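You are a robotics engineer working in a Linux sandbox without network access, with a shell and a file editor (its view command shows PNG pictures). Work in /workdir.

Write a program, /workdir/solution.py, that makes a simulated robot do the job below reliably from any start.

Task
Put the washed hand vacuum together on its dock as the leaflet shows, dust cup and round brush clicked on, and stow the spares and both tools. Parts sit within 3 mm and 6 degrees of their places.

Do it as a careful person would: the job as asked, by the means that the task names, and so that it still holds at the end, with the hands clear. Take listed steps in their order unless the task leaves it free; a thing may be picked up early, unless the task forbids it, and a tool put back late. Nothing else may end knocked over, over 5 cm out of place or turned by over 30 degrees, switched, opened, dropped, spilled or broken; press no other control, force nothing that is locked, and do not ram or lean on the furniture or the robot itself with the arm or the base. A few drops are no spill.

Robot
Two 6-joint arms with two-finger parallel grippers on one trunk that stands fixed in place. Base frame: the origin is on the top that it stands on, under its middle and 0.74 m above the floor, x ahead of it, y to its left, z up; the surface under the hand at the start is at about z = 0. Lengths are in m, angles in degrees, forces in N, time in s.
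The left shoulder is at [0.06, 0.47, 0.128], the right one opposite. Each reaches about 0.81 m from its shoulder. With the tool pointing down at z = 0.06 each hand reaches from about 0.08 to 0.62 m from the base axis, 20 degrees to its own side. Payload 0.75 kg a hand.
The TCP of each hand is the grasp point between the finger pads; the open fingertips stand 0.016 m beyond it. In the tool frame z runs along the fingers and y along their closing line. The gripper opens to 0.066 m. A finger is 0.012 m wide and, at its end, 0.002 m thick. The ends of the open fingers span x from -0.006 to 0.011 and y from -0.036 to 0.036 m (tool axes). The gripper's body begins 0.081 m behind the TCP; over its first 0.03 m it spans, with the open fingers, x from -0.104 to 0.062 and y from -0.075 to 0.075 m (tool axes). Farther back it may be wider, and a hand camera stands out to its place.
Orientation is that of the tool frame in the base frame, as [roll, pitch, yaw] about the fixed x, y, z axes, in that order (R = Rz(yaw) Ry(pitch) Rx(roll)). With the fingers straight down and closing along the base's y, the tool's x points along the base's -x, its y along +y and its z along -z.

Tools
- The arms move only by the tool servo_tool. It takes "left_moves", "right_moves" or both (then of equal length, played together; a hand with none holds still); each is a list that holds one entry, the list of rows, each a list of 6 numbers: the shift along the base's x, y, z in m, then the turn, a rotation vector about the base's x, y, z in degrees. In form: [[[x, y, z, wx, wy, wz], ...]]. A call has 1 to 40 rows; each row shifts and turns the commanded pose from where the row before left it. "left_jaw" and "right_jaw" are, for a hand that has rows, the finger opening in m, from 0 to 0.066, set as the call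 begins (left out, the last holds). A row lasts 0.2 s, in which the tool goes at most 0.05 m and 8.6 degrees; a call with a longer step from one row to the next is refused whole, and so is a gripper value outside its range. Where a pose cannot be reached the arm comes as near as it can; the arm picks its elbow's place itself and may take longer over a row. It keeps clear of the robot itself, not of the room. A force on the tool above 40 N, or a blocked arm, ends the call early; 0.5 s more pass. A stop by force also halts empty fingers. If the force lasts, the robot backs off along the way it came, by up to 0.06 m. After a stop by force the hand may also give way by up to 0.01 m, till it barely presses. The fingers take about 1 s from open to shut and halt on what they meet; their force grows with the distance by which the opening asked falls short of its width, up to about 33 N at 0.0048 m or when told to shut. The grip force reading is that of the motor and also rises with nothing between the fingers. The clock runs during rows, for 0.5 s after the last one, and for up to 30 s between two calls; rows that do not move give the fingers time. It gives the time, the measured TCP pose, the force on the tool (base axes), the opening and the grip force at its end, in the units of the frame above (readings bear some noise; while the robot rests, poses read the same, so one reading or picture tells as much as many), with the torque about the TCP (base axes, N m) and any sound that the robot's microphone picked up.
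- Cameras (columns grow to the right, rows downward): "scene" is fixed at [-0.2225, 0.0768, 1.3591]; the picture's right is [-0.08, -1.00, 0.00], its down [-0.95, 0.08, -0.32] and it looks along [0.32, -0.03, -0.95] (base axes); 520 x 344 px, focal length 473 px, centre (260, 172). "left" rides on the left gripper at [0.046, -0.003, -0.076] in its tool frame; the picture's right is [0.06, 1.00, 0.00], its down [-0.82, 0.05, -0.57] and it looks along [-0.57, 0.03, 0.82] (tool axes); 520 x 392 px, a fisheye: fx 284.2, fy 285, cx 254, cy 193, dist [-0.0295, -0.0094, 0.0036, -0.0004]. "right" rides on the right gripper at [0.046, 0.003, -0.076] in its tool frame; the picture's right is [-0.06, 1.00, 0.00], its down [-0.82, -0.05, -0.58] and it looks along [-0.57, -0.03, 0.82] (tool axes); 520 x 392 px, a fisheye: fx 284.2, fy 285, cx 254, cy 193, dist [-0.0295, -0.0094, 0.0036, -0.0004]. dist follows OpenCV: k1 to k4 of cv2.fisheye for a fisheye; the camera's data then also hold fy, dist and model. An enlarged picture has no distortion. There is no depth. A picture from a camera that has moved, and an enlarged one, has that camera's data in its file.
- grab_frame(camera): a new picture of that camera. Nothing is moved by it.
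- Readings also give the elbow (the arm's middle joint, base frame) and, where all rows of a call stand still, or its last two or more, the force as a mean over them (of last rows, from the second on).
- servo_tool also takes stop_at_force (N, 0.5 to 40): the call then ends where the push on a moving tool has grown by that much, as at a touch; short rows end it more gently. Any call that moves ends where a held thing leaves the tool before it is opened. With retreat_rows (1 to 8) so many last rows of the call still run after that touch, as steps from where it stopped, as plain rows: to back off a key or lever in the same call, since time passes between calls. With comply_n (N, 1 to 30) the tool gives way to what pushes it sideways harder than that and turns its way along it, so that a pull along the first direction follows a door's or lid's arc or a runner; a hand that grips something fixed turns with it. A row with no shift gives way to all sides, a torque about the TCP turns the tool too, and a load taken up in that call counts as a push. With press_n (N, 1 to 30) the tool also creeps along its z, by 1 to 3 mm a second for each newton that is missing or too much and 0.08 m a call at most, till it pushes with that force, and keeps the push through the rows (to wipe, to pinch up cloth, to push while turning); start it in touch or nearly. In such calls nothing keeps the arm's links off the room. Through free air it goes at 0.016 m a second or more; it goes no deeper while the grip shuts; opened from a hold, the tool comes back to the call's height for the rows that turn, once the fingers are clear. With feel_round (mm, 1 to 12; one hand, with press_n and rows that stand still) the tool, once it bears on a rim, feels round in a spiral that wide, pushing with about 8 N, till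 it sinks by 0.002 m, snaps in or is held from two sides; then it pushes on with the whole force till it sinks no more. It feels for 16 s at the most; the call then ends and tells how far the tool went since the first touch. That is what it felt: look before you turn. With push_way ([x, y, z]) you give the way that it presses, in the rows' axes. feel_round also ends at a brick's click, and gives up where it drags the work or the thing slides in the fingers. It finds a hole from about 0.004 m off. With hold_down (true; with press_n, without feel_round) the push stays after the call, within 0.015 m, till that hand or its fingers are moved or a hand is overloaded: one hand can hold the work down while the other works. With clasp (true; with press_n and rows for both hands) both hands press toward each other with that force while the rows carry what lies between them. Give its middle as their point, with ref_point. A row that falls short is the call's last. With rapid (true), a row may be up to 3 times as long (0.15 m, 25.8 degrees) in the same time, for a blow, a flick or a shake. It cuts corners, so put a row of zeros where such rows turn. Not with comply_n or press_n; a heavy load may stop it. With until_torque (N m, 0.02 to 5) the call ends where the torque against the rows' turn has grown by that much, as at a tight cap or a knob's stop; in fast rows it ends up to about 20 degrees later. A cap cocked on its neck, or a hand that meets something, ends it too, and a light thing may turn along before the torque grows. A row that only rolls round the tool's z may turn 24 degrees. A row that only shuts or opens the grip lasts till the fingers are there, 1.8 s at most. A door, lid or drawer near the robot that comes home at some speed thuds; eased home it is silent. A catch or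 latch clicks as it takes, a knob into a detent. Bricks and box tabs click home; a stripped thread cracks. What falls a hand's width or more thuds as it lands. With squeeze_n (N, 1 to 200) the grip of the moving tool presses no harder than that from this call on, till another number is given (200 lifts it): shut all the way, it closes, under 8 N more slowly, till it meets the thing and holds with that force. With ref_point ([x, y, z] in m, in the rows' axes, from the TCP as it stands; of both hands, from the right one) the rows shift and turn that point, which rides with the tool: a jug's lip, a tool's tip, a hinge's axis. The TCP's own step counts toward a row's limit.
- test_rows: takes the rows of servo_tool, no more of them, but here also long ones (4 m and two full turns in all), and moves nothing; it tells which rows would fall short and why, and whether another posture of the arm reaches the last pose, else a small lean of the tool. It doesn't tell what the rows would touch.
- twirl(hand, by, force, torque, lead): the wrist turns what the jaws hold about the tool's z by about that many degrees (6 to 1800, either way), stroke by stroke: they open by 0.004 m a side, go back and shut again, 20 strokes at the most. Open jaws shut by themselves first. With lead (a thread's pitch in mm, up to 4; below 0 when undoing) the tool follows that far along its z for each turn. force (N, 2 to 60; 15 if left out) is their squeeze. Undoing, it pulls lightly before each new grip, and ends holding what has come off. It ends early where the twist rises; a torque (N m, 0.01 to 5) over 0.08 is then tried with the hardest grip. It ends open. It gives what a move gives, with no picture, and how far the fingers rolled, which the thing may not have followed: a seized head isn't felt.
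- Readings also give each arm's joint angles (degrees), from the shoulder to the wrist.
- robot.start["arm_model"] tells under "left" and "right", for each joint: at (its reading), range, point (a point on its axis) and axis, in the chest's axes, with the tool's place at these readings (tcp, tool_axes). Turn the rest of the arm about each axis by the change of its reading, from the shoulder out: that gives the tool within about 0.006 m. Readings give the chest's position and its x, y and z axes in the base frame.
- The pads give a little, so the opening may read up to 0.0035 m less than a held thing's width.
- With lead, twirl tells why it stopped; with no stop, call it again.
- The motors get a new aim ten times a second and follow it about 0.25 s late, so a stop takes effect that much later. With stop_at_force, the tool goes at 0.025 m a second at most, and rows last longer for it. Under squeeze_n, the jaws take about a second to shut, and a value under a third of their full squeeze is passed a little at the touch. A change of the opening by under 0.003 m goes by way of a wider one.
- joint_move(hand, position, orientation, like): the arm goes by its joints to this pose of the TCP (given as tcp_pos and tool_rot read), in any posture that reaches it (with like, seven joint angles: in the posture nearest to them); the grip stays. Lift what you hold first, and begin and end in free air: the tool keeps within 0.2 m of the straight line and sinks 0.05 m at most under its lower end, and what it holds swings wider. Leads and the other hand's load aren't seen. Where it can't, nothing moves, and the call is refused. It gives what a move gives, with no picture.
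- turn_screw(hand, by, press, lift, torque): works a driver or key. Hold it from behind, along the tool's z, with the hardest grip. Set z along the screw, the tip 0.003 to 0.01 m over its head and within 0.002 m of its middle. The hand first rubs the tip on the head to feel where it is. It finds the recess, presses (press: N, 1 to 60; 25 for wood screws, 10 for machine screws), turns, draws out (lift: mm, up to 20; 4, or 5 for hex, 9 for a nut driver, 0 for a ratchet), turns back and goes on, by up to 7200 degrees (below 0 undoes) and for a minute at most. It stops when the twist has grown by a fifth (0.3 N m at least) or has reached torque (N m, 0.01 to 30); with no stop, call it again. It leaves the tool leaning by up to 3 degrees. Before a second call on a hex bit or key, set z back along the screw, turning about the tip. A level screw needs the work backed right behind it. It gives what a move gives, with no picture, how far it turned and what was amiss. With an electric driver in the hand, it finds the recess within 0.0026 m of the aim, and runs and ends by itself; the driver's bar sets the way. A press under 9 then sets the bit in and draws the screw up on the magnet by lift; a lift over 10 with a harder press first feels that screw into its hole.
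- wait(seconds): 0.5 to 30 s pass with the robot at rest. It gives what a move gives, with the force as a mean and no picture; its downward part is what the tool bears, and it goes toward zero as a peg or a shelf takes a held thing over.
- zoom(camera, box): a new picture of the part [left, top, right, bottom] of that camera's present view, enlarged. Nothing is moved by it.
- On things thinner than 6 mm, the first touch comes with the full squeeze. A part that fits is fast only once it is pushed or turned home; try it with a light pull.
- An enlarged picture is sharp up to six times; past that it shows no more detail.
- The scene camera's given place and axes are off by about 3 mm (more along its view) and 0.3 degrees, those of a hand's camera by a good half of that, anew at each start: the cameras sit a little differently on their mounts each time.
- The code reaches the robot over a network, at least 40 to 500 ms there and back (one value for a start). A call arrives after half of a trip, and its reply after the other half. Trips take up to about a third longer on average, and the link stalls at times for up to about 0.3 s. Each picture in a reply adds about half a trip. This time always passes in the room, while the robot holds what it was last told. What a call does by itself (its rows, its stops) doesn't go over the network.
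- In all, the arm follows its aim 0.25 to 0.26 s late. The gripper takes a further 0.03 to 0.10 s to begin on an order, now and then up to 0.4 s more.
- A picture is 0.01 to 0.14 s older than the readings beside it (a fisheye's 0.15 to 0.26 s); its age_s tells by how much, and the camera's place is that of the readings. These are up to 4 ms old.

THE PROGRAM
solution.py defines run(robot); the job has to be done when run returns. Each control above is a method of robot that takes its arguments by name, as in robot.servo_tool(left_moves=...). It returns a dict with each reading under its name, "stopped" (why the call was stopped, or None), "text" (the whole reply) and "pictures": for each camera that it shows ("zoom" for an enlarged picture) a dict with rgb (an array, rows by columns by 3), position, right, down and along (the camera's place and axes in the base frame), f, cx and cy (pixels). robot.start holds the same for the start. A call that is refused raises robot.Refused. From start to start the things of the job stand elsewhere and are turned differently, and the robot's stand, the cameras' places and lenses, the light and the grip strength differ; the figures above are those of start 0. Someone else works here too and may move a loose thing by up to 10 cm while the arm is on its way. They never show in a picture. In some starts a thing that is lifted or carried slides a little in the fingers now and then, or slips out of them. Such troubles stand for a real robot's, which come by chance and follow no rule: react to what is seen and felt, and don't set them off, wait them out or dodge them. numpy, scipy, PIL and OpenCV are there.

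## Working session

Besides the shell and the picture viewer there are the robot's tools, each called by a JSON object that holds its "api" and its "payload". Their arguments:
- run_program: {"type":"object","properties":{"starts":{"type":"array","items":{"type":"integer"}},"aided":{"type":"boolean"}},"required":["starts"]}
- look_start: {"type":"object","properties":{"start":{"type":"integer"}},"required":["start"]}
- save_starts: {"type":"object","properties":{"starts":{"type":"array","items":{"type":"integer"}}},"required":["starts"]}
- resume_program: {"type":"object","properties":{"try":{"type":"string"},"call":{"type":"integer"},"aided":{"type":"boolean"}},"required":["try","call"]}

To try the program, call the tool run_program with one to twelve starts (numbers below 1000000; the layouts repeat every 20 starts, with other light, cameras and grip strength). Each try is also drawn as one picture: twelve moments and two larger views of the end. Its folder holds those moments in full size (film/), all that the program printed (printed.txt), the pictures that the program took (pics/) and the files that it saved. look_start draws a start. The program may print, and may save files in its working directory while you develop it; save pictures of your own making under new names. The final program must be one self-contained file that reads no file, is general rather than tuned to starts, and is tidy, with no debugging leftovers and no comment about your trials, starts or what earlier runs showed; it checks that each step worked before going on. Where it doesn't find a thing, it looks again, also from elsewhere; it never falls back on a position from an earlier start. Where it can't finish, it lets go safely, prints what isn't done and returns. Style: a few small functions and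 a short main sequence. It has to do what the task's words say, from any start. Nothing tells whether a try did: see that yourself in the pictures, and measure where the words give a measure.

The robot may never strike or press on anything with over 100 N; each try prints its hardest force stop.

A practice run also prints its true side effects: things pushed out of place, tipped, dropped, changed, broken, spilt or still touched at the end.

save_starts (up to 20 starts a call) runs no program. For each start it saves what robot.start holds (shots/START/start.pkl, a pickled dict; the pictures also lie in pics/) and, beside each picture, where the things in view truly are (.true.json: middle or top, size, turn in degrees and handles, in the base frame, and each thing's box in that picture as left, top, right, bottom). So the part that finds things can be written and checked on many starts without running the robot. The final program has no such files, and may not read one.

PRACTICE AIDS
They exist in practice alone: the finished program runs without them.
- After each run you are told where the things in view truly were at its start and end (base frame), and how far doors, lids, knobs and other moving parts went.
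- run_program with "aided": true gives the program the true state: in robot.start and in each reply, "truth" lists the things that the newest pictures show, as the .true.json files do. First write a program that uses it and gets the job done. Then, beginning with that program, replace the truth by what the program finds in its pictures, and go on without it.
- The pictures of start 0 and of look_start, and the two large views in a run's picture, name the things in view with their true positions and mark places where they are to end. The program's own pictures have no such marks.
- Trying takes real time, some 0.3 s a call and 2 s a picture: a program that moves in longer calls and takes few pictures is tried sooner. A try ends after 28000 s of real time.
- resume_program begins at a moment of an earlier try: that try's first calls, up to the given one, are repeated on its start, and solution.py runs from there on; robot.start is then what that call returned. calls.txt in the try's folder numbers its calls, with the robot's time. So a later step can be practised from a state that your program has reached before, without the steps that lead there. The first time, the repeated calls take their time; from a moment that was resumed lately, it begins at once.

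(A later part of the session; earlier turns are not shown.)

```bash
cd /workdir/dev; ls -la . src; wc -l src/*; cat src/a_geom.py src/b_shapes.py
```

```text
.:
total 32
drwxr-xr-x 3 agent agent 4096 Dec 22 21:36 .
drwxr-xr-x 7 agent agent 4096 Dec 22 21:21 ..
-rw-r--r-- 1 agent agent 1323 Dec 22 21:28 kin0.py
-rw-r--r-- 1 agent agent 1633 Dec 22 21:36 lib.py
-rw-r--r-- 1 agent agent  657 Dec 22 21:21 mont.py
drwxr-xr-x 2 agent agent 4096 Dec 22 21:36 src
-rw-r--r-- 1 agent agent  581 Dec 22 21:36 t_plan.py
-rw-r--r-- 1 agent agent 1663 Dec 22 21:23 util.py

src:
total 52
drwxr-xr-x 2 agent agent 4096 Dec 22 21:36 .
drwxr-xr-x 3 agent agent 4096 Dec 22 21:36 ..
-rw-r--r-- 1 agent agent 1174 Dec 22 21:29 a_geom.py
-rw-r--r-- 1 agent agent 6460 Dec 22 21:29 b_shapes.py
-rw-r--r-- 1 agent agent 7849 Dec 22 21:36 c_view.py
-rw-r--r-- 1 agent agent 9381 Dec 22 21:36 d_arm.py
-rw-r--r-- 1 agent agent 8346 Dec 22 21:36 e_plan.py
   59 src/a_geom.py
  118 src/b_shapes.py
  156 src/c_view.py
  199 src/d_arm.py
  196 src/e_plan.py
  728 total
import itertools

import cv2
import numpy as np
from scipy.spatial.transform import Rotation

MM = 0.001
DEG = np.pi / 180
UP = np.array([0.0, 0.0, 1.0])


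# ---------------------------------------------------------------- poses

def pose(shift=(0, 0, 0), turn=(0, 0, 0)):
    """A 4x4 pose from a position and a rotation vector."""
    T = np.eye(4)
    T[:3, :3] = cv2.Rodrigues(np.asarray(turn, float))[0]
    T[:3, 3] = shift
    return T


def inv(T):
    return np.linalg.inv(T)


def carry(T, points):
    return points @ T[:3, :3].T + T[:3, 3]


def turn_of(T):
    return Rotation.from_matrix(T[:3, :3]).as_rotvec()


def moved(T, step):
    """T shifted by step[:3] and turned about its own origin by step[3:], in base axes."""
    out = pose(turn=step[3:]) @ T if len(step) > 3 else T.copy()
    out[:3, 3] = T[:3, 3] + step[:3]
    return out


def step_between(A, B):
    return np.r_[B[:3, 3] - A[:3, 3], turn_of(B @ inv(A))]


def norm(v):
    return np.linalg.norm(v, axis=-1)


def unit(v):
    return v / (norm(v)[..., None] + 1e-12)


def yaw_of(T):
    return np.arctan2(T[1, 0], T[0, 0])


def lean_of(T):
    return np.arccos(np.clip(T[2, 2], -1, 1))


# ---------------------------------------------------------------- shapes

def outline(z, half_x, half_y, corner):
    """48 points round a rounded rectangle; a circle if all three sizes are equal."""
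    angle = (np.arange(48) + 0.5) * np.pi / 24
    way = np.c_[np.cos(angle), np.sin(angle)]
    return np.c_[np.sign(way) * [half_x - corner, half_y - corner] + corner * way, np.full(48, z)]


def section(row):
    """(z, radius) or (z, half x, half y, corner radius) in mm, as four numbers in m."""
    sizes = [v for v in row if not isinstance(v, str)]
    return np.array(sizes if len(sizes) == 4 else sizes + sizes[1:] * 2, float) * MM


def edge_samples(start, end, side_a, side_b, sharp, spacing):
    """Rows of (point, direction, the normals to both sides, sharpness) along line pieces."""
    count = np.maximum(1, np.round(norm(end - start) / spacing)).astype(int)
    piece = np.repeat(np.arange(len(count)), count)
    share = np.concatenate([(np.arange(n) + 0.5) / n for n in count])[:, None]
    along = (end - start)[piece]
    return np.c_[start[piece] + share * along, unit(along), side_a[piece], side_b[piece],
                 np.full(len(piece), sharp)]


class Solid:
    """A stack of sections. A section that names a colour shows as an edge, with that colour
    above it. Marks are further lines on the top face."""

    def __init__(self, rows, marks=(), x=0, spacing=2.5):
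        self.rows = np.array([section(row) for row in rows])
        self.offset = np.array([x * MM, 0, 0])
        rings = np.array([outline(*row) for row in self.rows]) + self.offset
        after = np.roll(rings, -1, axis=1)
        top = np.tile(UP, (48, 1))
        walls = unit(np.cross(after[:-1] - rings[1:], after[1:] - rings[:-1]))
        faces = [-top, *walls, top]
        edges = [edge_samples(rings[i], after[i], faces[i], faces[i + 1],
                              isinstance(row[-1], str), spacing * MM) for i, row in enumerate(rows)]
        edges += [edge_samples(rings[i], rings[i + 1], wall, np.roll(wall, 1, axis=0), 0, spacing * MM)
                  for i, wall in enumerate(walls)]
        for mark_x, row in marks:
            ring = outline(*section(row)) + [mark_x * MM, 0, 0]
            edges.append(edge_samples(ring, np.roll(ring, -1, axis=0), top, top, 1, spacing * MM))
        self.edges = np.vstack(edges)

    def gap(self, points):
        """About how far points lie outside the solid (below 0: inside)."""
        x, y, z = np.moveaxis(points - self.offset, -1, 0)
        half_x, half_y, corner = (np.interp(z, self.rows[:, 0], self.rows[:, i]) for i in (1, 2, 3))
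        dx, dy = abs(x) - half_x + corner, abs(y) - half_y + corner
        side = np.hypot(dx.clip(0), dy.clip(0)) + np.maximum(dx, dy).clip(None, 0) - corner
        above = np.maximum(z - self.rows[-1, 0], self.rows[0, 0] - z)
        return np.hypot(side.clip(0), above.clip(0)) + np.maximum(side, above).clip(None, 0)


class Shape:
    def __init__(self, *solids, clear=False):
        self.solids, self.clear = solids, clear
        self.edges = np.vstack([solid.edges for solid in solids])
        self.height = self.edges[:, 2].max()
        self.radius = norm(self.edges[:, :2]).max()
        self.round = bool(np.all(solids[0].rows[:, 1] == solids[0].rows[:, 2]))

    def gap(self, points):
        return np.min([solid.gap(points) for solid in self.solids], axis=0)

    def hides(self, points, eye, margin):
        """Which points the shape hides from an eye (all in its own frame)."""
        ray = unit(eye - points)
        to_middle = UP * self.height / 2 - points
        nearest = np.sum(to_middle * ray, axis=1)
        ball = np.hypot(self.radius, self.height / 2) + abs(margin)
        half = np.sqrt((ball ** 2 - norm(to_middle) ** 2 + nearest ** 2).clip(0))
        first, last = (nearest - half).clip(MM), np.minimum(nearest + half, norm(eye - points))
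        hidden = last > first
        depth = np.linspace(first[hidden], last[hidden], 32)[..., None]
        hidden[hidden] = self.gap(points[hidden] + depth * ray[hidden]).min(axis=0) < margin
        return hidden

    def seen_edges(self, eye):
        """Points and directions of the lines that the shape shows to an eye in its own frame."""
        E = self.edges
        ray = eye - E[:, :3]
        front_a, front_b = np.sum(ray * E[:, 6:9], axis=1) > 0, np.sum(ray * E[:, 9:12], axis=1) > 0
        E = E[(front_a != front_b) | (E[:, 12] > 0) & (front_a | self.clear)]
        if not self.clear:
            E = E[~self.hides(E[:, :3], eye, -0.15 * MM)]
        return E[:, :3], E[:, 3:6]


PEG = [(32, 11, 'grey'), (50.5, 11), (52, 10, 'grey')]
SHAPES = {
    'dock': Shape(Solid([(0, 150, 55, 13), (4, 150, 55, 13, 'white'), (32, 150, 55, 13, 'white')],
                        [(-122, (32, 15.5, 'black')), (-66, (32, 20.5, 15.5, 0.3, 'black')),
                         (0, (32, 23, 'black'))], spacing=4),
                  Solid(PEG, x=64), Solid(PEG, x=116)),
    'motor': Shape(Solid([(0, 20, 'white'), (2.5, 22.5), (66, 22.5), (92, 27), (116, 27, 'copper'),
                          (122, 27, 'white'), (123.5, 27), (125, 25.5), (125.01, 22.5), (131, 22.5),
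                          (133, 20.5)], [(0, (133, 13.5, 'copper'))])),
    'disc': Shape(Solid([(0, 11, 'green'), (1.5, 12.5), (10.5, 12.5), (12, 11)],
                        [(0, (12, 9.5, 'felt'))])),
    'filter': Shape(Solid([(0, 10.5, 'orange'), (2, 12.5), (10, 12.5), (10.01, 13.5), (12, 15), (15, 15, 'white'),
                           (51, 15, 'orange'), (53.5, 15), (55, 13.5)])),
    'guard': Shape(Solid([(0, 19.5, 'steel'), (48, 19.5), (52, 16.5, 'grey')])),
    'cup': Shape(Solid([(0, 27, 'smoke'), (4, 27, 'smoke'), (4.01, 26.5), (70, 26.5), (79, 22.5), (85, 11),
                        (103.5, 11), (105, 10)]), clear=True),
    'brush': Shape(Solid([(0, 15.3, 'black'), (23, 15.3, 'copper'), (27, 15.3, 'black'), (34, 20),
                          (36, 20), (56, 21.7)])),
    'battery': Shape(Solid([(0, 20, 15, 1.5, 'black'), (52, 20, 15, 1.5, 'red'), (60.5, 20, 15, 2),
                            (62, 18.5, 13.5, 1)])),
    'crevice': Shape(Solid([(0, 15.3, 'grey'), (26, 15.3), (45, 13, 9, 6), (115, 11, 4.5, 1.5, 'grey')],
                           [(0, (115, 9.5, 3, 0.3, 'black'))])),
    'upholstery': Shape(Solid([(0, 15.3, 'blue'), (26, 15.3), (50, 9, 27, 3), (60, 8, 28, 1, 'blue')],
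                              [(0, (60, 6.5, 26.5, 0.3, 'black'))])),
}
```

```bash
cd /workdir/dev; cat src/c_view.py
```

```text
# ---------------------------------------------------------------- pictures

class View:
    """A picture with its camera; frame is the camera's pose (x right, y down, z ahead)."""

    def __init__(self, picture):
        self.rgb = picture['rgb'].astype(np.float32)
        self.frame = np.eye(4)
        self.frame[:3, :3] = Rotation.from_matrix(
            np.array([picture[axis] for axis in ('right', 'down', 'along')]).T).as_matrix()
        self.frame[:3, 3] = picture['position']
        self.focal = np.array([picture['f'], picture.get('fy', picture['f'])])
        self.centre = np.array([picture['cx'], picture['cy']]) - 0.5
        self.fisheye = picture['dist'] if picture.get('model') == 'fisheye' else None
        self.free = np.zeros(self.rgb.shape[:2], np.float32)
        self.free[3:-3, 3:-3] = 1
        if self.fisheye is not None:
            rows, columns = np.indices(self.free.shape)
            self.free *= np.hypot(columns - self.centre[0], rows - self.centre[1]) < 0.96 * self.focal[0]
        self.blockers = []
        self.tone = cv2.GaussianBlur(self.rgb + 25, (0, 0), 0.8)

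    def project(self, points):
        x, y, z = np.moveaxis(carry(inv(self.frame), points), -1, 0)
        if self.fisheye is None:
            scale = 1 / z.clip(1e-3)
        else:
            off = np.hypot(x, y) + 1e-9
            angle = np.arctan2(off, z)
            scale = angle * np.polyval([*self.fisheye[::-1], 1], angle.clip(0, 1.6) ** 2) / off
        return np.stack([x * scale, y * scale], axis=-1) * self.focal + self.centre

    def lines(self, points, directions):
        """Pixels of edge points, and the way across the edge at each."""
        pixels = self.project(points)
        along = unit(self.project(points + 1e-4 * directions) - pixels)
        return pixels, along[..., ::-1] * [1, -1]


def sample(image, pixels):
    flat = pixels.reshape(-1, 2).astype(np.float32)
    grid = np.resize(flat, (len(flat) // 1000 + 1, 1000, 2))
    values = cv2.remap(image, grid, None, cv2.INTER_LINEAR, borderMode=cv2.BORDER_REPLICATE)
    return values.reshape(-1, *image.shape[2:])[:len(flat)].reshape(pixels.shape[:-1] + image.shape[2:])


def edges_in_view(view, things, T, others=()):
    """The visible edge points and directions of things (shape, pose) that ride on pose T."""
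    eye = view.frame[:3, 3]
    placed = [(shape, T @ place) for shape, place in things]
    found = []
    for shape, place in placed:
        points, directions = shape.seen_edges(carry(inv(place), eye))
        points, directions = carry(place, points), directions @ place[:3, :3].T
        keep = np.ones(len(points), bool)
        for other, at in [*placed, *others, *view.blockers]:
            if at is not place and not other.clear:
                keep[keep] = ~other.hides(carry(inv(at), points[keep]), carry(inv(at), eye), 0.8 * MM)
        found.append(np.c_[points, directions][keep])
    found = np.vstack(found)
    return found[:, :3], found[:, 3:]


def edge_peaks(view, pixels, across, reach):
    """For each edge point, how clear an edge lies at each half pixel across it, and just where."""
    steps = np.arange(-reach - 1.5, reach + 1.75, 0.5)
    spots = pixels[:, None] + steps[:, None] * across[:, None]
    along = (across[:, ::-1] * [1, -1])[:, None]
    tone = sum(sample(view.tone, spots + k * along) for k in (-1.5, 0, 1.5)) / 3
    change = tone[:, 4:] - tone[:, :-4]
    grey = change.mean(axis=-1)
    slope = np.hypot(grey, 2 * norm(change - grey[..., None]))
    before, here, after = slope[:, :-2], slope[:, 1:-1], slope[:, 2:]
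    peak = (here > before) & (here >= after) & (sample(view.free, spots[:, 3:-3]) > 0.99)
    offsets = steps[3:-3] + 0.25 * peak * (after - before) / (2 * here - before - after + 1e-9)
    contrast = here / tone[:, 3:-3].mean(axis=-1)
    return peak * contrast ** 2 / (contrast ** 2 + 0.06 ** 2) * (1 + contrast.clip(0, 0.5)) / 1.5, offsets


def pixel_rates(view, points, across, origin):
    """How far edge points go across themselves for each of the six small motions of their body."""
    base = view.project(points)
    slope = np.stack([np.sum((view.project(points + 1e-5 * axis) - base) * across, axis=1) / 1e-5
                      for axis in np.eye(3)], axis=1)
    return np.c_[slope, np.cross(points - origin, slope)]


class Fit:
    def __init__(self, T, score, spread, count):
        self.T, self.score, self.spread, self.count = T, score, spread, count


def fit_edges(view, things, T, guess, doubt, others=(), widths=(4, 2, 1.2, 0.8)):
    """Draw pose T onto the picture's edges. doubt is the covariance of the guess."""
    stiffness = np.linalg.inv(doubt)
    for width in widths:
        points, directions = edges_in_view(view, things, T, others)
        pixels, across = view.lines(points, directions)
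        inside = sample(view.free, pixels) > 0.99
        if inside.sum() < 15:
            return Fit(guess, 0, doubt, 0)
        points, pixels, across = points[inside], pixels[inside], across[inside]
        clear, offsets = edge_peaks(view, pixels, across, np.ceil(2.5 * width + 1))
        rates = pixel_rates(view, points, across, T[:3, 3])
        to_guess, step, each = step_between(T, guess), np.zeros(6), np.arange(len(points))
        for _ in range(5):
            pull = clear * np.exp(-0.5 * ((offsets - (rates @ step)[:, None]) / width) ** 2)
            best = pull.argmax(axis=1)
            weighted = rates.T * pull[each, best] / (1.5 * width) ** 2
            spread = np.linalg.inv(weighted @ rates + stiffness)
            step = spread @ (weighted @ offsets[each, best] + stiffness @ to_guess)
        T = moved(T, step)
    return Fit(T, pull[each, best].mean(), spread, len(points))


def likely_starts(view, things, guess, doubt, others, count):
    """Poses near the guess at which the outline lies on edges, by shifting it over the picture."""
    points, directions = edges_in_view(view, things, guess, others)
    pixels, across = view.lines(points, directions)
    inside = np.flatnonzero(sample(view.free, pixels) > 0.99)
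    if len(inside) < 15:
        return [guess]
    inside = inside[::len(inside) // 150 + 1]
    points, pixels, across = points[inside], pixels[inside], across[inside]
    flow = np.array([pixel_rates(view, points, axis, guess[:3, 3]).mean(axis=0) for axis in np.eye(2)])
    scatter = flow @ doubt @ flow.T
    to_step = doubt @ flow.T @ np.linalg.inv(scatter)
    reach = int(np.clip(3 * np.sqrt(scatter.diagonal().max()), 4, 70))
    side = np.arange(-reach, reach + 1, 2)
    shifts = np.stack(np.meshgrid(side, side), axis=-1)
    clear, _ = edge_peaks(view, pixels, across, 2 * reach)
    clear = cv2.GaussianBlur(cv2.dilate(clear, np.ones((1, 7))), (9, 1), 2)
    rates = pixel_rates(view, points, across, guess[:3, 3]) @ to_step
    column = np.round(2 * shifts @ rates.T).astype(int) + clear.shape[1] // 2
    score = clear[np.arange(len(points)), column.clip(0, clear.shape[1] - 1)].mean(axis=-1)
    score -= 0.005 * np.sum(shifts @ np.linalg.inv(scatter) * shifts, axis=-1)
    peaks = score == cv2.dilate(score, np.ones((3, 3)))
    order = np.argsort(-score[peaks])[:count]
    return [moved(guess, to_step @ shift) for shift in shifts[peaks][order]]


def locate(view, things, guess, doubt, others=(), tries=4):
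    """The best fit of things near a guess."""
    def merit(fit):
        off = step_between(guess, fit.T)
        return fit.score - 0.004 * off @ np.linalg.solve(doubt, off)

    starts = likely_starts(view, things, guess, doubt, others, tries)
    return max((fit_edges(view, things, T, guess, doubt, others) for T in starts), key=merit)


def doubt_of(side, height, lean, yaw):
    """A covariance from standard deviations in mm and degrees."""
    return np.diag(np.array([side * MM, side * MM, height * MM, lean * DEG, lean * DEG, yaw * DEG]) ** 2)
```

```bash
cd /workdir/dev; cat src/d_arm.py
```

```text
# ---------------------------------------------------------------- arms

OPEN = 66 * MM
PAD = np.array([2.5, 0, 8]) * MM
SLACK = np.array([0.2, 1.1, 0.5, 0.07, 0.22, 0.17]) * DEG
FINGER_ROWS = [(0, 5.4, 0.6, 0.05), (50, 16.2, 9.2, 0.05)]
FINGER_END = Shape(Solid(FINGER_ROWS, spacing=1))
FINGER = Shape(Solid(FINGER_ROWS + [(59, 18, 11, 0.05), (68, 27, 12, 0.05), (78, 28, 12, 0.05),
                                    (95, 19, 12, 0.05)]))
READING_DOUBT = doubt_of(6, 6, 2.5, 2.5)
PLAY_DOUBT = doubt_of(4, 4, 1.5, 1.5)


class Trouble(Exception):
    """A step did not work out."""


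def gripper_balls(opening):
    """Balls (x, y, z, radius) that fill the hand, in the tool frame; the fingers come first."""
    finger = [(3, 1, 13, 3.5), (4, 3, 5, 5), (5, 4.5, -4, 6), (6, 7, -15, 8), (7, 10, -28, 11),
              (9, 14, -42, 13), (18, 17, -57, 14), (8, 18, -70, 14)]
    balls = [(2.5 + i * x, j * (y + opening / MM / 2), z, r)
             for x, y, z, r in finger for i in (-1, 1) for j in (-1, 1)]
    balls += [(x, y, -90, 17) for x in (-6, 11) for y in range(-63, 64, 18)]
    balls += [(-3, 0, z, 37) for z in range(-118, -205, -28)]
    balls += [(54, 0, -82, 13), (35, 0, -86, 9), (-50, 0, -128, 22)]
    balls += [(x, y, z, 22) for x, z in ((-72, -127), (-93, -121)) for y in (-8, 8)]
    return np.array(balls) * MM


def about(axis, angles):
    return Rotation.from_euler(axis, angles).as_matrix()


def doubt_moved(doubt, lever):
    """The same doubt about a body's pose, told for a point that lies lever farther."""
    A = np.eye(6)
    A[:3, 3:] = np.cross(lever, np.eye(3))
    return A @ doubt @ A.T


class Arm:
    """One arm. It keeps track of how its true pose differs from the readings (error, doubt),
    and of the side of its friction band on which each joint rests (slack)."""

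    def __init__(self, robot, name):
        self.robot, self.name = robot, name
        model = robot.start['arm_model'][name]
        joints = np.array([*model['point'][1:6:2], model['tcp']])
        self.shoulder = joints[0] + robot.start['chest position']
        self.lengths = norm(np.diff(joints, axis=0))
        self.error, self.doubt, self.slack = np.zeros(6), READING_DOUBT, np.zeros(6)
        self.load = self.grip = None
        self.read(robot.start)
        zero = (self.q - np.delete(model['at'], 2) * DEG) * [0, 1, 1, 0, 0, 0]
        self.low, self.high = np.delete(model['range'], 2, axis=0).T * DEG + zero
        self.low[[2, 4]] = 12 * DEG, 6 * DEG
        self.mount = self.find_mount(View(robot.start['pictures'][name]))

    def read(self, reply):
        self.reading = pose(reply[self.name + '_tcp_pos'])
        self.reading[:3, :3] = about('xyz', np.array(reply[self.name + '_tool_rot']) * DEG)
        self.q = self.solve(self.reading[None])[0]
        self.opening = reply[self.name + '_opening']
        self.force = np.array(reply[self.name + '_wrist_force'])

    @property
    def tool(self):
        return moved(self.reading, self.error)

    def fingers(self, shape):
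        return [(shape, pose([PAD[0], side * (self.opening / 2 + 0.6 * MM), 16 * MM],
                             [np.pi + side * 11.8 * DEG, 0, 0])) for side in (1, -1)]

    def find_mount(self, view):
        """The camera's pose in the tool frame, from where it sees the fingers."""
        fit = locate(view, self.fingers(FINGER_END), self.reading, doubt_of(2, 2, 0.15, 0.15), tries=2)
        return inv(fit.T if fit.score > 0.35 else self.reading) @ view.frame

    def look(self):
        view = View(self.robot.grab_frame(camera=self.name)['pictures'][self.name])
        view.frame = self.tool @ self.mount
        view.blockers = [(shape, self.tool @ place) for shape, place in self.fingers(FINGER)]
        return view

    def doubt_at(self, T):
        return doubt_moved(self.doubt + PLAY_DOUBT / 30, T[:3, 3] - self.tool[:3, 3])

    def correct(self, fit, T):
        """Take in that what is known to be at T was seen at fit.T."""
        self.error = step_between(self.reading, T @ inv(fit.T) @ self.tool)
        self.doubt = doubt_moved(fit.spread, self.tool[:3, 3] - T[:3, 3])

    def solve(self, poses):
        """Joint angles for read poses; a pose out of reach gets a straight elbow."""
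        upper, fore, hand = self.lengths
        wrist = poses[:, :3, 3] - hand * poses[:, :3, 2] - self.shoulder
        waist = np.arctan2(wrist[:, 1], wrist[:, 0])
        elbow = np.arccos(np.clip((norm(wrist) ** 2 - upper ** 2 - fore ** 2) / (2 * upper * fore), -1, 1))
        lift = (np.arctan2(norm(wrist[:, :2]), wrist[:, 2])
                - np.arctan2(fore * np.sin(elbow), upper + fore * np.cos(elbow)))
        M = about('ZY', np.c_[waist, lift + elbow]).transpose(0, 2, 1) @ poses[:, :3, :3]
        return np.c_[waist, lift, elbow, np.arctan2(M[:, 1, 2], M[:, 0, 2]),
                     np.arccos(M[:, 2, 2].clip(-1, 1)), np.arctan2(M[:, 2, 1], -M[:, 2, 0])]

    def joints_for(self, poses):
        """Joint angles for true poses."""
        return self.solve(np.array([moved(T, -self.error) for T in poses]))

    def forward(self, q):
        """Read poses, elbows and wrists for rows of joint angles."""
        upper, fore, hand = self.lengths
        elbow = self.shoulder + upper * about('ZY', q[:, :2])[:, :, 2]
        forearm = about('ZY', np.c_[q[:, 0], q[:, 1] + q[:, 2]])
        wrist = elbow + fore * forearm[:, :, 2]
        poses = np.tile(np.eye(4), (len(q), 1, 1))
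        poses[:, :3, :3] = forearm @ about('ZYZ', q[:, 3:])
        poses[:, :3, 3] = wrist + hand * poses[:, :3, 2]
        return poses, elbow, wrist

    def leeway(self, q):
        return np.minimum(q - self.low, self.high - q).min(axis=1)

    def balls(self, q, hand):
        """Centres and radii of balls that fill the arm, after those of the hand given."""
        poses, elbow, wrist = self.forward(q)
        axes = pose(turn=self.error[3:])[:3, :3] @ poses[:, :3, :3]
        share = np.linspace(0.1, 1, 8)[:, None]
        centres = [hand[:, :3] @ axes.transpose(0, 2, 1) + poses[:, None, :3, 3] + self.error[:3],
                   wrist[:, None] + share * (elbow - wrist)[:, None],
                   elbow[:, None] + share * (self.shoulder - elbow)[:, None]]
        return np.concatenate(centres, axis=1), np.r_[hand[:, 3], [0.04] * 3, [0.058] * 6, [0.045] * 7]

    def send(self, rows, **options):
        """One call of the servo. After a stop the friction state is unknown."""
        before = self.q
        reply = self.robot.servo_tool(**{self.name + '_moves': [np.round(rows, 6).tolist()]}, **options)
        self.read(reply)
        fresh = 1 - np.exp(-abs(self.q - before).max() / (40 * DEG))
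        self.doubt = self.doubt + fresh * (PLAY_DOUBT - self.doubt / 3)
        if reply['stopped']:
            self.slack = np.zeros(6)
        return reply

    def follow(self, path, pace=25 * MM, **options):
        """Go along a path of joint angles, leading each joint by its friction band."""
        path = np.vstack([self.q, path])
        poses = self.forward(path)[0]
        size = np.maximum(norm(np.diff(poses[:, :3, 3], axis=0)) / pace,
                          abs(np.diff(path, axis=0)).max(axis=1) / (8 * DEG))
        clock = np.r_[0, np.cumsum(size + 1e-9)]
        ticks = np.linspace(0, clock[-1], int(clock[-1]) + 2)
        path = np.array([np.interp(ticks, clock, joint) for joint in path.T]).T
        aims = [path[0] + SLACK * self.slack]
        for before, q in zip(path, path[1:]):
            self.slack = np.clip(self.slack + (q - before) / (0.05 * SLACK + 0.02 * DEG), -1, 1)
            aims.append(q + SLACK * self.slack)
        rows = rows_through(self.forward(np.array(aims))[0])
        for first in range(0, len(rows), 40):
            reply = self.send(rows[first:first + 40], **options)
            if reply['stopped']:
                break
        return reply

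    def line(self, start, end):
        """Joint angles along the straight way between two true poses."""
        step = step_between(start, end)
        count = int(max(norm(step[:3]) / (8 * MM), norm(step[3:]) / (4 * DEG))) + 1
        return self.joints_for([moved(start, step * (i + 1) / count) for i in range(count)])

    def go(self, T, pace=15 * MM, **options):
        path = self.line(self.tool, T)
        if self.leeway(path)[-1] < -5 * DEG or abs(np.diff([self.q, *path], axis=0)).max() > 1:
            raise Trouble('the pose is out of reach')
        return self.follow(path, pace, **options)

    def settle(self, T, within, tries=3, point=PAD):
        """Go to T till a point of the tool is within (sideways, up or down) of its place."""
        for _ in range(tries):
            miss = carry(T, point) - carry(self.tool, point)
            turn = norm(step_between(self.tool, T)[3:])
            if norm(miss[:2]) < within[0] and abs(miss[2]) < within[1] and turn < DEG:
                return
            self.go(T)

    def set_jaw(self, opening, **options):
        return self.send(np.zeros((1, 6)), **{self.name + '_jaw': float(min(opening, OPEN))}, **options)


def rows_through(poses):
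    """Servo rows that lead through poses."""
    rows = []
    for A, B in zip(poses, poses[1:]):
        row = step_between(A, B) / [1, 1, 1, DEG, DEG, DEG]
        count = int(max(norm(row[:3]) / 0.049, norm(row[3:]) / 8.5)) + 1
        rows += [row / count] * count
    return np.array(rows)
```

```bash
cd /workdir/dev; cat src/e_plan.py; cat lib.py t_plan.py util.py mont.py
```

```text
# ---------------------------------------------------------------- the table and ways across it

MAST = np.array([(0, 0, 20, 58), (0, 0, 70, 52), *[(-0.34 * (z - 90), 0, z, 32) for z in range(110, 530, 25)],
                 *[(-133, 0, z, 62) for z in range(560, 770, 40)]]) * MM
LEAFLET = Shape(Solid([(0, 210, 158, 0.5), (3, 210, 158, 0.5, 'white')], spacing=8))
LEAFLET_LEAN = pose([0, -10 * MM, 132 * MM], [57 * DEG, 0, 0])
FINGER_BALLS = 32


class Thing:
    def __init__(self, kind, T):
        self.kind, self.T, self.seated = kind, T, False
        self.shape = LEAFLET if kind == 'leaflet' else SHAPES[kind]


class World:
    def __init__(self, robot):
        self.robot = robot
        self.arms = [Arm(robot, 'left'), Arm(robot, 'right')]
        self.things = []

    def one(self, kind):
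        return next((thing for thing in self.things if thing.kind == kind), None)

    def placed(self, but=()):
        return [(thing.shape, thing.T) for thing in self.things if thing not in but]

    def gaps(self, centres, radii, but=()):
        """How far balls stay from the things, the mast and the arms' feet (0.1 m at the most)."""
        flat = centres.reshape(-1, 3)
        gap = np.full(len(flat), 0.16)
        for shape, T in self.placed(but):
            near = norm(flat - carry(T, UP * shape.height / 2)) < np.hypot(shape.radius, shape.height / 2) + 0.1
            gap[near] = np.minimum(gap[near], shape.gap(carry(inv(T), flat[near])))
        near = np.flatnonzero(flat[:, 0] < 0.28)
        for *centre, radius in [*MAST, *[(*arm.shoulder[:2], -0.05, 0.12) for arm in self.arms]]:
            gap[near] = np.minimum(gap[near], norm(flat[near] - centre) - radius)
        return gap.reshape(centres.shape[:-1]) - radii

    def room(self, arm, q, hand, but=()):
        """For rows of joint angles, how far each of the arm's balls stays from anything."""
        centres, radii = arm.balls(q, hand)
        return np.minimum(self.gaps(centres, radii, but), centres[..., 2] - radii)


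def part_balls(shape):
    rows = shape.solids[0].rows
    heights = np.linspace(0.1, 0.9, 5) * shape.height
    reach = np.hypot(*(rows[:, 1:3] - rows[:, 3:]).T) + rows[:, 3]
    return np.c_[np.zeros((5, 2)), heights, np.interp(heights, rows[:, 0], reach) + 2 * MM]


def loaded_hand(arm):
    hand = gripper_balls(arm.opening)
    if arm.load is None:
        return hand
    load = part_balls(arm.load.shape)
    return np.vstack([hand, np.c_[carry(arm.grip, load[:, :3]), load[:, 3]]])


def joint_line(a, b):
    return np.linspace(a, b, int(abs(b - a).max() / (2.5 * DEG)) + 2)[1:]


def ways_out(arm, T):
    """Short joint paths that lead from a pose up and back into freer air."""
    inward = unit((arm.shoulder - T[:3, 3]) * [1, 1, 0])
    shifts = [UP * 0.04, UP * 0.1, UP * 0.18, UP * 0.26, -0.06 * T[:3, 2], inward * 0.06 + UP * 0.04,
              inward * 0.1 + UP * 0.12, inward * 0.16 + UP * 0.22]
    here = arm.joints_for([T])
    ways = [np.vstack([here, arm.line(T, moved(T, shift))]) for shift in shifts]
    return [here] + [way for way in ways
                     if arm.leeway(way)[-1] > 0 and abs(np.diff(way, axis=0)).max() < 0.3]


def find_way(world, arm, goal):
    """A short joint path to a pose that keeps clear of everything."""
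    hand = loaded_hand(arm)
    ends = np.vstack([arm.q, arm.joints_for([goal])])
    at_ends, room_at_ends = arm.balls(ends, hand)[0], world.room(arm, ends, hand, [arm.load])

    def lack(path):
        away = norm(arm.balls(path, hand)[0] - at_ends[:, None])
        wanted = (room_at_ends[:, None] - 3 * MM + 0.1 * away).min(axis=0).clip(None, 30 * MM)
        return (wanted - world.room(arm, path, hand, [arm.load])).max()

    def length(path):
        return norm(np.diff(arm.forward(path)[0][:, :3, 3], axis=0)).sum()

    outs, ins = ([way for way in ways_out(arm, T) if lack(way) < 4 * MM] for T in (arm.tool, goal))
    paths = [np.vstack([a, joint_line(a[-1], b[-1]), b[::-1]]) for a in outs for b in ins]
    tried = []
    for path in sorted(paths, key=length):
        tried.append((lack(path), len(tried), path))
        if tried[-1][0] <= 0:
            break
    least, _, path = min(tried)
    log('way', len(tried), len(paths), least / MM, length(path))  #D
    if least > 15 * MM:
        raise Trouble('there is no clear way')
    return path


def travel(world, arm, goal):
    if arm.follow(find_way(world, arm, goal), 35 * MM)['stopped']:
        raise Trouble('the arm was stopped on its way')


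def park(world, arm, swing=20):
    """Take an arm out to its side, turned outward by swing degrees."""
    turn = pose(arm.shoulder * [1, 1, 0], UP * swing * DEG * np.sign(arm.shoulder[1]))
    goal = turn @ pose([0.25, 0, 0.25], [0, np.pi, 0])
    if norm(step_between(arm.tool, goal)[:3]) > 0.04:
        travel(world, arm, goal)


# ---------------------------------------------------------------- grips

# For each part: (width, height of the pads, turn of the closing line or None for any, best tilt).
GRIPS = {
    'motor': [(54, 112, None, 15)],
    'disc': [(25, 11, None, 15)],
    'filter': [(30, 45, None, 20)],
    'guard': [(39, 39, None, 20)],
    'cup': [(22, 98, None, 20)],
    'brush': [(43, 47, None, 30)],
    'battery': [(30, 50, 0, 25), (40, 50, 90, 25)],
    'crevice': [(10, 95, 0, 25)],
    'upholstery': [(17, 52, 90, 20), (56, 55, 0, 20)],
}


def grip_pose(height, heading, tilt):
    """The tool's pose on a part: the pads on its axis, the fingers leaning toward the heading."""
    return pose(UP * height, UP * heading) @ pose(turn=[0, np.pi - tilt, 0]) @ pose(-PAD)


def backed_off(T, by=45 * MM):
    return moved(T, by * unit(UP - T[:3, 2]))


def pose_costs(world, arm, poses, opening, rise, but):
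    """How awkward it is to work at each pose, to come down to it by rise and to back off from it."""
    stations = [S for T in poses for S in (T, moved(T, UP * rise / 2), moved(T, UP * rise), backed_off(T))]
    q = arm.joints_for(stations)
    leeway = arm.leeway(q).reshape(-1, 4).min(axis=1) / DEG
    leeway[np.ptp(q.reshape(-1, 4, 6), axis=1).max(axis=1) > 1] = 0
    usable = leeway > 8
    room = np.zeros(len(poses))
    if usable.any():
        gaps = world.room(arm, q[np.repeat(usable, 4)], gripper_balls(opening), but)
        gaps[:, :12] += 12 * MM
        room[usable] = gaps.reshape(usable.sum(), -1).min(axis=1) / MM
    twist = (abs(q[::4, 3]) + abs(q[::4, 5]) / 2) / DEG
    cost = ((25 - room).clip(0) / 8) ** 2 + ((35 - leeway).clip(0) / 14) ** 2 + (twist / 90) ** 2
    return np.where(usable & (room > 4), cost, np.inf)


class Move:
    """A way to take a part and to put it down: the arm, and the tool's poses on the part."""

    def __init__(self, cost, arm, width, take, put):
        self.cost, self.arm, self.width, self.take, self.put = cost, arm, width, take, put


def best_move(world, part, goal, rise, but=()):
    """The easiest way to bring a part to a goal pose."""
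    best = Move(np.inf, None, 0, None, None)
    for arm, (width, height, turn, easy), tilt in itertools.product(world.arms, GRIPS[part.kind], range(0, 71, 10)):
        headings = range(0, 360, 15) if turn is None else (turn, turn + 180)
        grips = [grip_pose(height * MM, heading * DEG, tilt * DEG) for heading in headings]
        take = pose_costs(world, arm, [part.T @ G for G in grips], min(OPEN, (width + 30) * MM), 40 * MM, [part])
        put = pose_costs(world, arm, [goal @ G for G in grips], min(OPEN, (width + 14) * MM), rise, [part, *but])
        cost = take.min() + put.min() + ((tilt - easy) / 20) ** 2
        if cost < best.cost:
            best = Move(cost, arm, width * MM, grips[take.argmin()], grips[put.argmin()])
            best.note = (arm.name, width, tilt, round(take.min(), 1), round(put.min(), 1))  #D
    return best


# The leaflet's steps: (part, what it goes into, place along the dock, height of its foot when
# home, height at which it meets its seat), in mm in the dock's frame.
STEPS = [
    ('motor', 'dock', 0, 8, 32),
    ('disc', 'motor', 0, 119, 141),
    ('filter', 'motor', 0, 131, 141),
    ('guard', 'filter', 0, 141, 186),
    ('cup', 'guard', 0, 133, 193),
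    ('brush', 'cup', 0, 218, 238),
    ('battery', 'dock', -66, 8, 32),
    ('filter', 'dock', -122, 8, 32),
    ('crevice', 'dock', 64, 32, 52),
    ('upholstery', 'dock', 116, 32, 52),
]

import sys,glob; sys.path.insert(0,'/workdir/dev')
from util import *
for _f in sorted(glob.glob('/workdir/dev/src/[a-y]_*.py')):
    exec(compile(open(_f).read(),_f,'exec'),globals())
NAMES={'charging dock':'dock','motor unit':'motor','scent disc':'disc','pleated filter':'filter','mesh guard':'guard','spare battery':'battery','crevice tool':'crevice','upholstery tool':'upholstery','dust cup':'cup','round dusting brush':'brush','leaflet':'leaflet'}
def tpose(t): return pose([t['centre'][0],t['centre'][1],t['foot_top_z'][0]],[0,0,t['yaw']*DEG])
def draw(view,things,T,others=(),k=2,im=None,col=(0,255,0),crop=None):
    if im is None: im=cv2.resize((255*(view.rgb[...,::-1]/255)**0.75).astype(np.uint8),None,fx=k,fy=k,interpolation=cv2.INTER_CUBIC)
    P,D=edges_in_view(view,things,T,others); u=view.project(P)
    u=u[sample(view.free,u)>0.99] if len(u) else u
    for x,y in (u+0.5)*k-0.5:
        cv2.circle(im,(int(round(x)),int(round(y))),0 if k<2 else 1,col,-1)
    if crop and len(u):
        c=((u.max(0)+u.min(0))/2*k).astype(int); im=cv2.getRectSubPix(im,crop,(float(c[0]),float(c[1])))
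    return im
def log(*a): pass
class Fake:
    def __init__(s,st): s.start=pickle.load(open(f'/workdir/shots/{st}/start.pkl','rb'))
def truth_things(tr):
    out=[]
    for t in tr:
        k=NAMES[t['name']]; out.append(Thing(k,tpose(t)@(LEAFLET_LEAN if k=='leaflet' else np.eye(4))))
    return out
def all_truth(st):
    seen={}
    for c in('scene','left','right'):
        for t in json.load(open(f'/workdir/shots/{st}/pics/000_{c}.true.json'))['things']: seen[t['name'],tuple(t['centre'])]=t
    return list(seen.values())
from lib import *; import time
for st in range(20):
    w=World(Fake(st)); w.things=truth_things(all_truth(st)); D=w.one('dock').T; o=[];t0=time.time()
    for kind,base,x,z,rim in STEPS:
        goal=D@pose([x*MM,0,z*MM]); c=[(best_move(w,p,goal,(rim-z+15)*MM),p) for p in w.things if p.kind==kind and not p.seated]
        if not c: o.append('?');continue
        m,p=min(c,key=lambda a:a[0].cost); p.T=goal;p.seated=True
        o.append(kind[:3]+(':--' if m.arm is None else ':%s%d/%d(%.0f,%.0f)'%(m.note[0][0],*m.note[1:])))
    print(st,' '.join(o),'%.0fs'%(time.time()-t0))
import json,pickle,numpy as np,cv2,glob,os,sys
sys.path.insert(0,'/workdir/dev')
from mont import mont
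np.set_printoptions(precision=4,suppress=True,linewidth=200)
def loadpic(png):
    c=json.load(open(png[:-4]+'.json')); c={k:(np.array(v) if isinstance(v,list) else v) for k,v in c.items()}
    c['rgb']=cv2.imread(png)[...,::-1].copy(); return c
def proj(c,P):
    d=(np.asarray(P)-c['position'])@np.array([c['right'],c['down'],c['along']]).T
    if c.get('model')=='fisheye':
        r=np.hypot(d[...,0],d[...,1])+1e-12; th=np.arctan2(r,d[...,2]); k=c['dist']
        s=th*(1+k[0]*th**2+k[1]*th**4+k[2]*th**6+k[3]*th**8)/r
    else: s=1/d[...,2]
    return np.stack([c['cx']+c['f']*d[...,0]*s,c['cy']+c.get('fy',c['f'])*d[...,1]*s],-1)
def rect(c,o,ex,ey,xr,yr,res=0.00025,grid=0.01):
    xs=np.arange(xr[0],xr[1],res); ys=np.arange(yr[1],yr[0],-res)
    P=np.array(o)+xs[None,:,None]*np.array(ex)+ys[:,None,None]*np.array(ey)
    u=proj(c,P).astype(np.float32)
    im=cv2.remap(c['rgb'][...,::-1].copy(),u[...,0],u[...,1],cv2.INTER_CUBIC)
    im=(255*(im/255)**0.7).astype(np.uint8)
    for x in np.arange(np.ceil(xr[0]/grid),xr[1]/grid)*grid:
        for y in np.arange(np.ceil(yr[0]/grid),yr[1]/grid)*grid:
            p=(int(round((x-xr[0])/res)),int(round((yr[1]-y)/res)))
            cv2.circle(im,p,1,(0,255,255) if abs(x)>1e-6 and abs(y)>1e-6 else (0,0,255),-1)
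    for x in np.arange(np.ceil(xr[0]/grid),xr[1]/grid)*grid: cv2.putText(im,f'{x*1000:.0f}',(int((x-xr[0])/res)-8,10),0,0.33,(255,255,0))
    for y in np.arange(np.ceil(yr[0]/grid),yr[1]/grid)*grid: cv2.putText(im,f'{y*1000:.0f}',(0,int((yr[1]-y)/res)+3),0,0.33,(255,255,0))
    return im
import sys,cv2,numpy as np
def mont(ims,cols,out,scale=1):
    ims=[cv2.imread(f) if isinstance(f,str) else f for f in ims]
    h=max(i.shape[0] for i in ims); w=max(i.shape[1] for i in ims)
    ims=[cv2.copyMakeBorder(i,0,h-i.shape[0],0,w-i.shape[1],cv2.BORDER_CONSTANT) for i in ims]
    while len(ims)%cols: ims.append(np.zeros_like(ims[0]))
    m=np.vstack([np.hstack(ims[i:i+cols]) for i in range(0,len(ims),cols)])
    if scale!=1: m=cv2.resize(m,None,fx=scale,fy=scale,interpolation=cv2.INTER_AREA if scale<1 else cv2.INTER_CUBIC)
    cv2.imwrite(out,m)
if __name__=='__main__':
    mont(sys.argv[4:],int(sys.argv[2]),sys.argv[1],float(sys.argv[3]))
```

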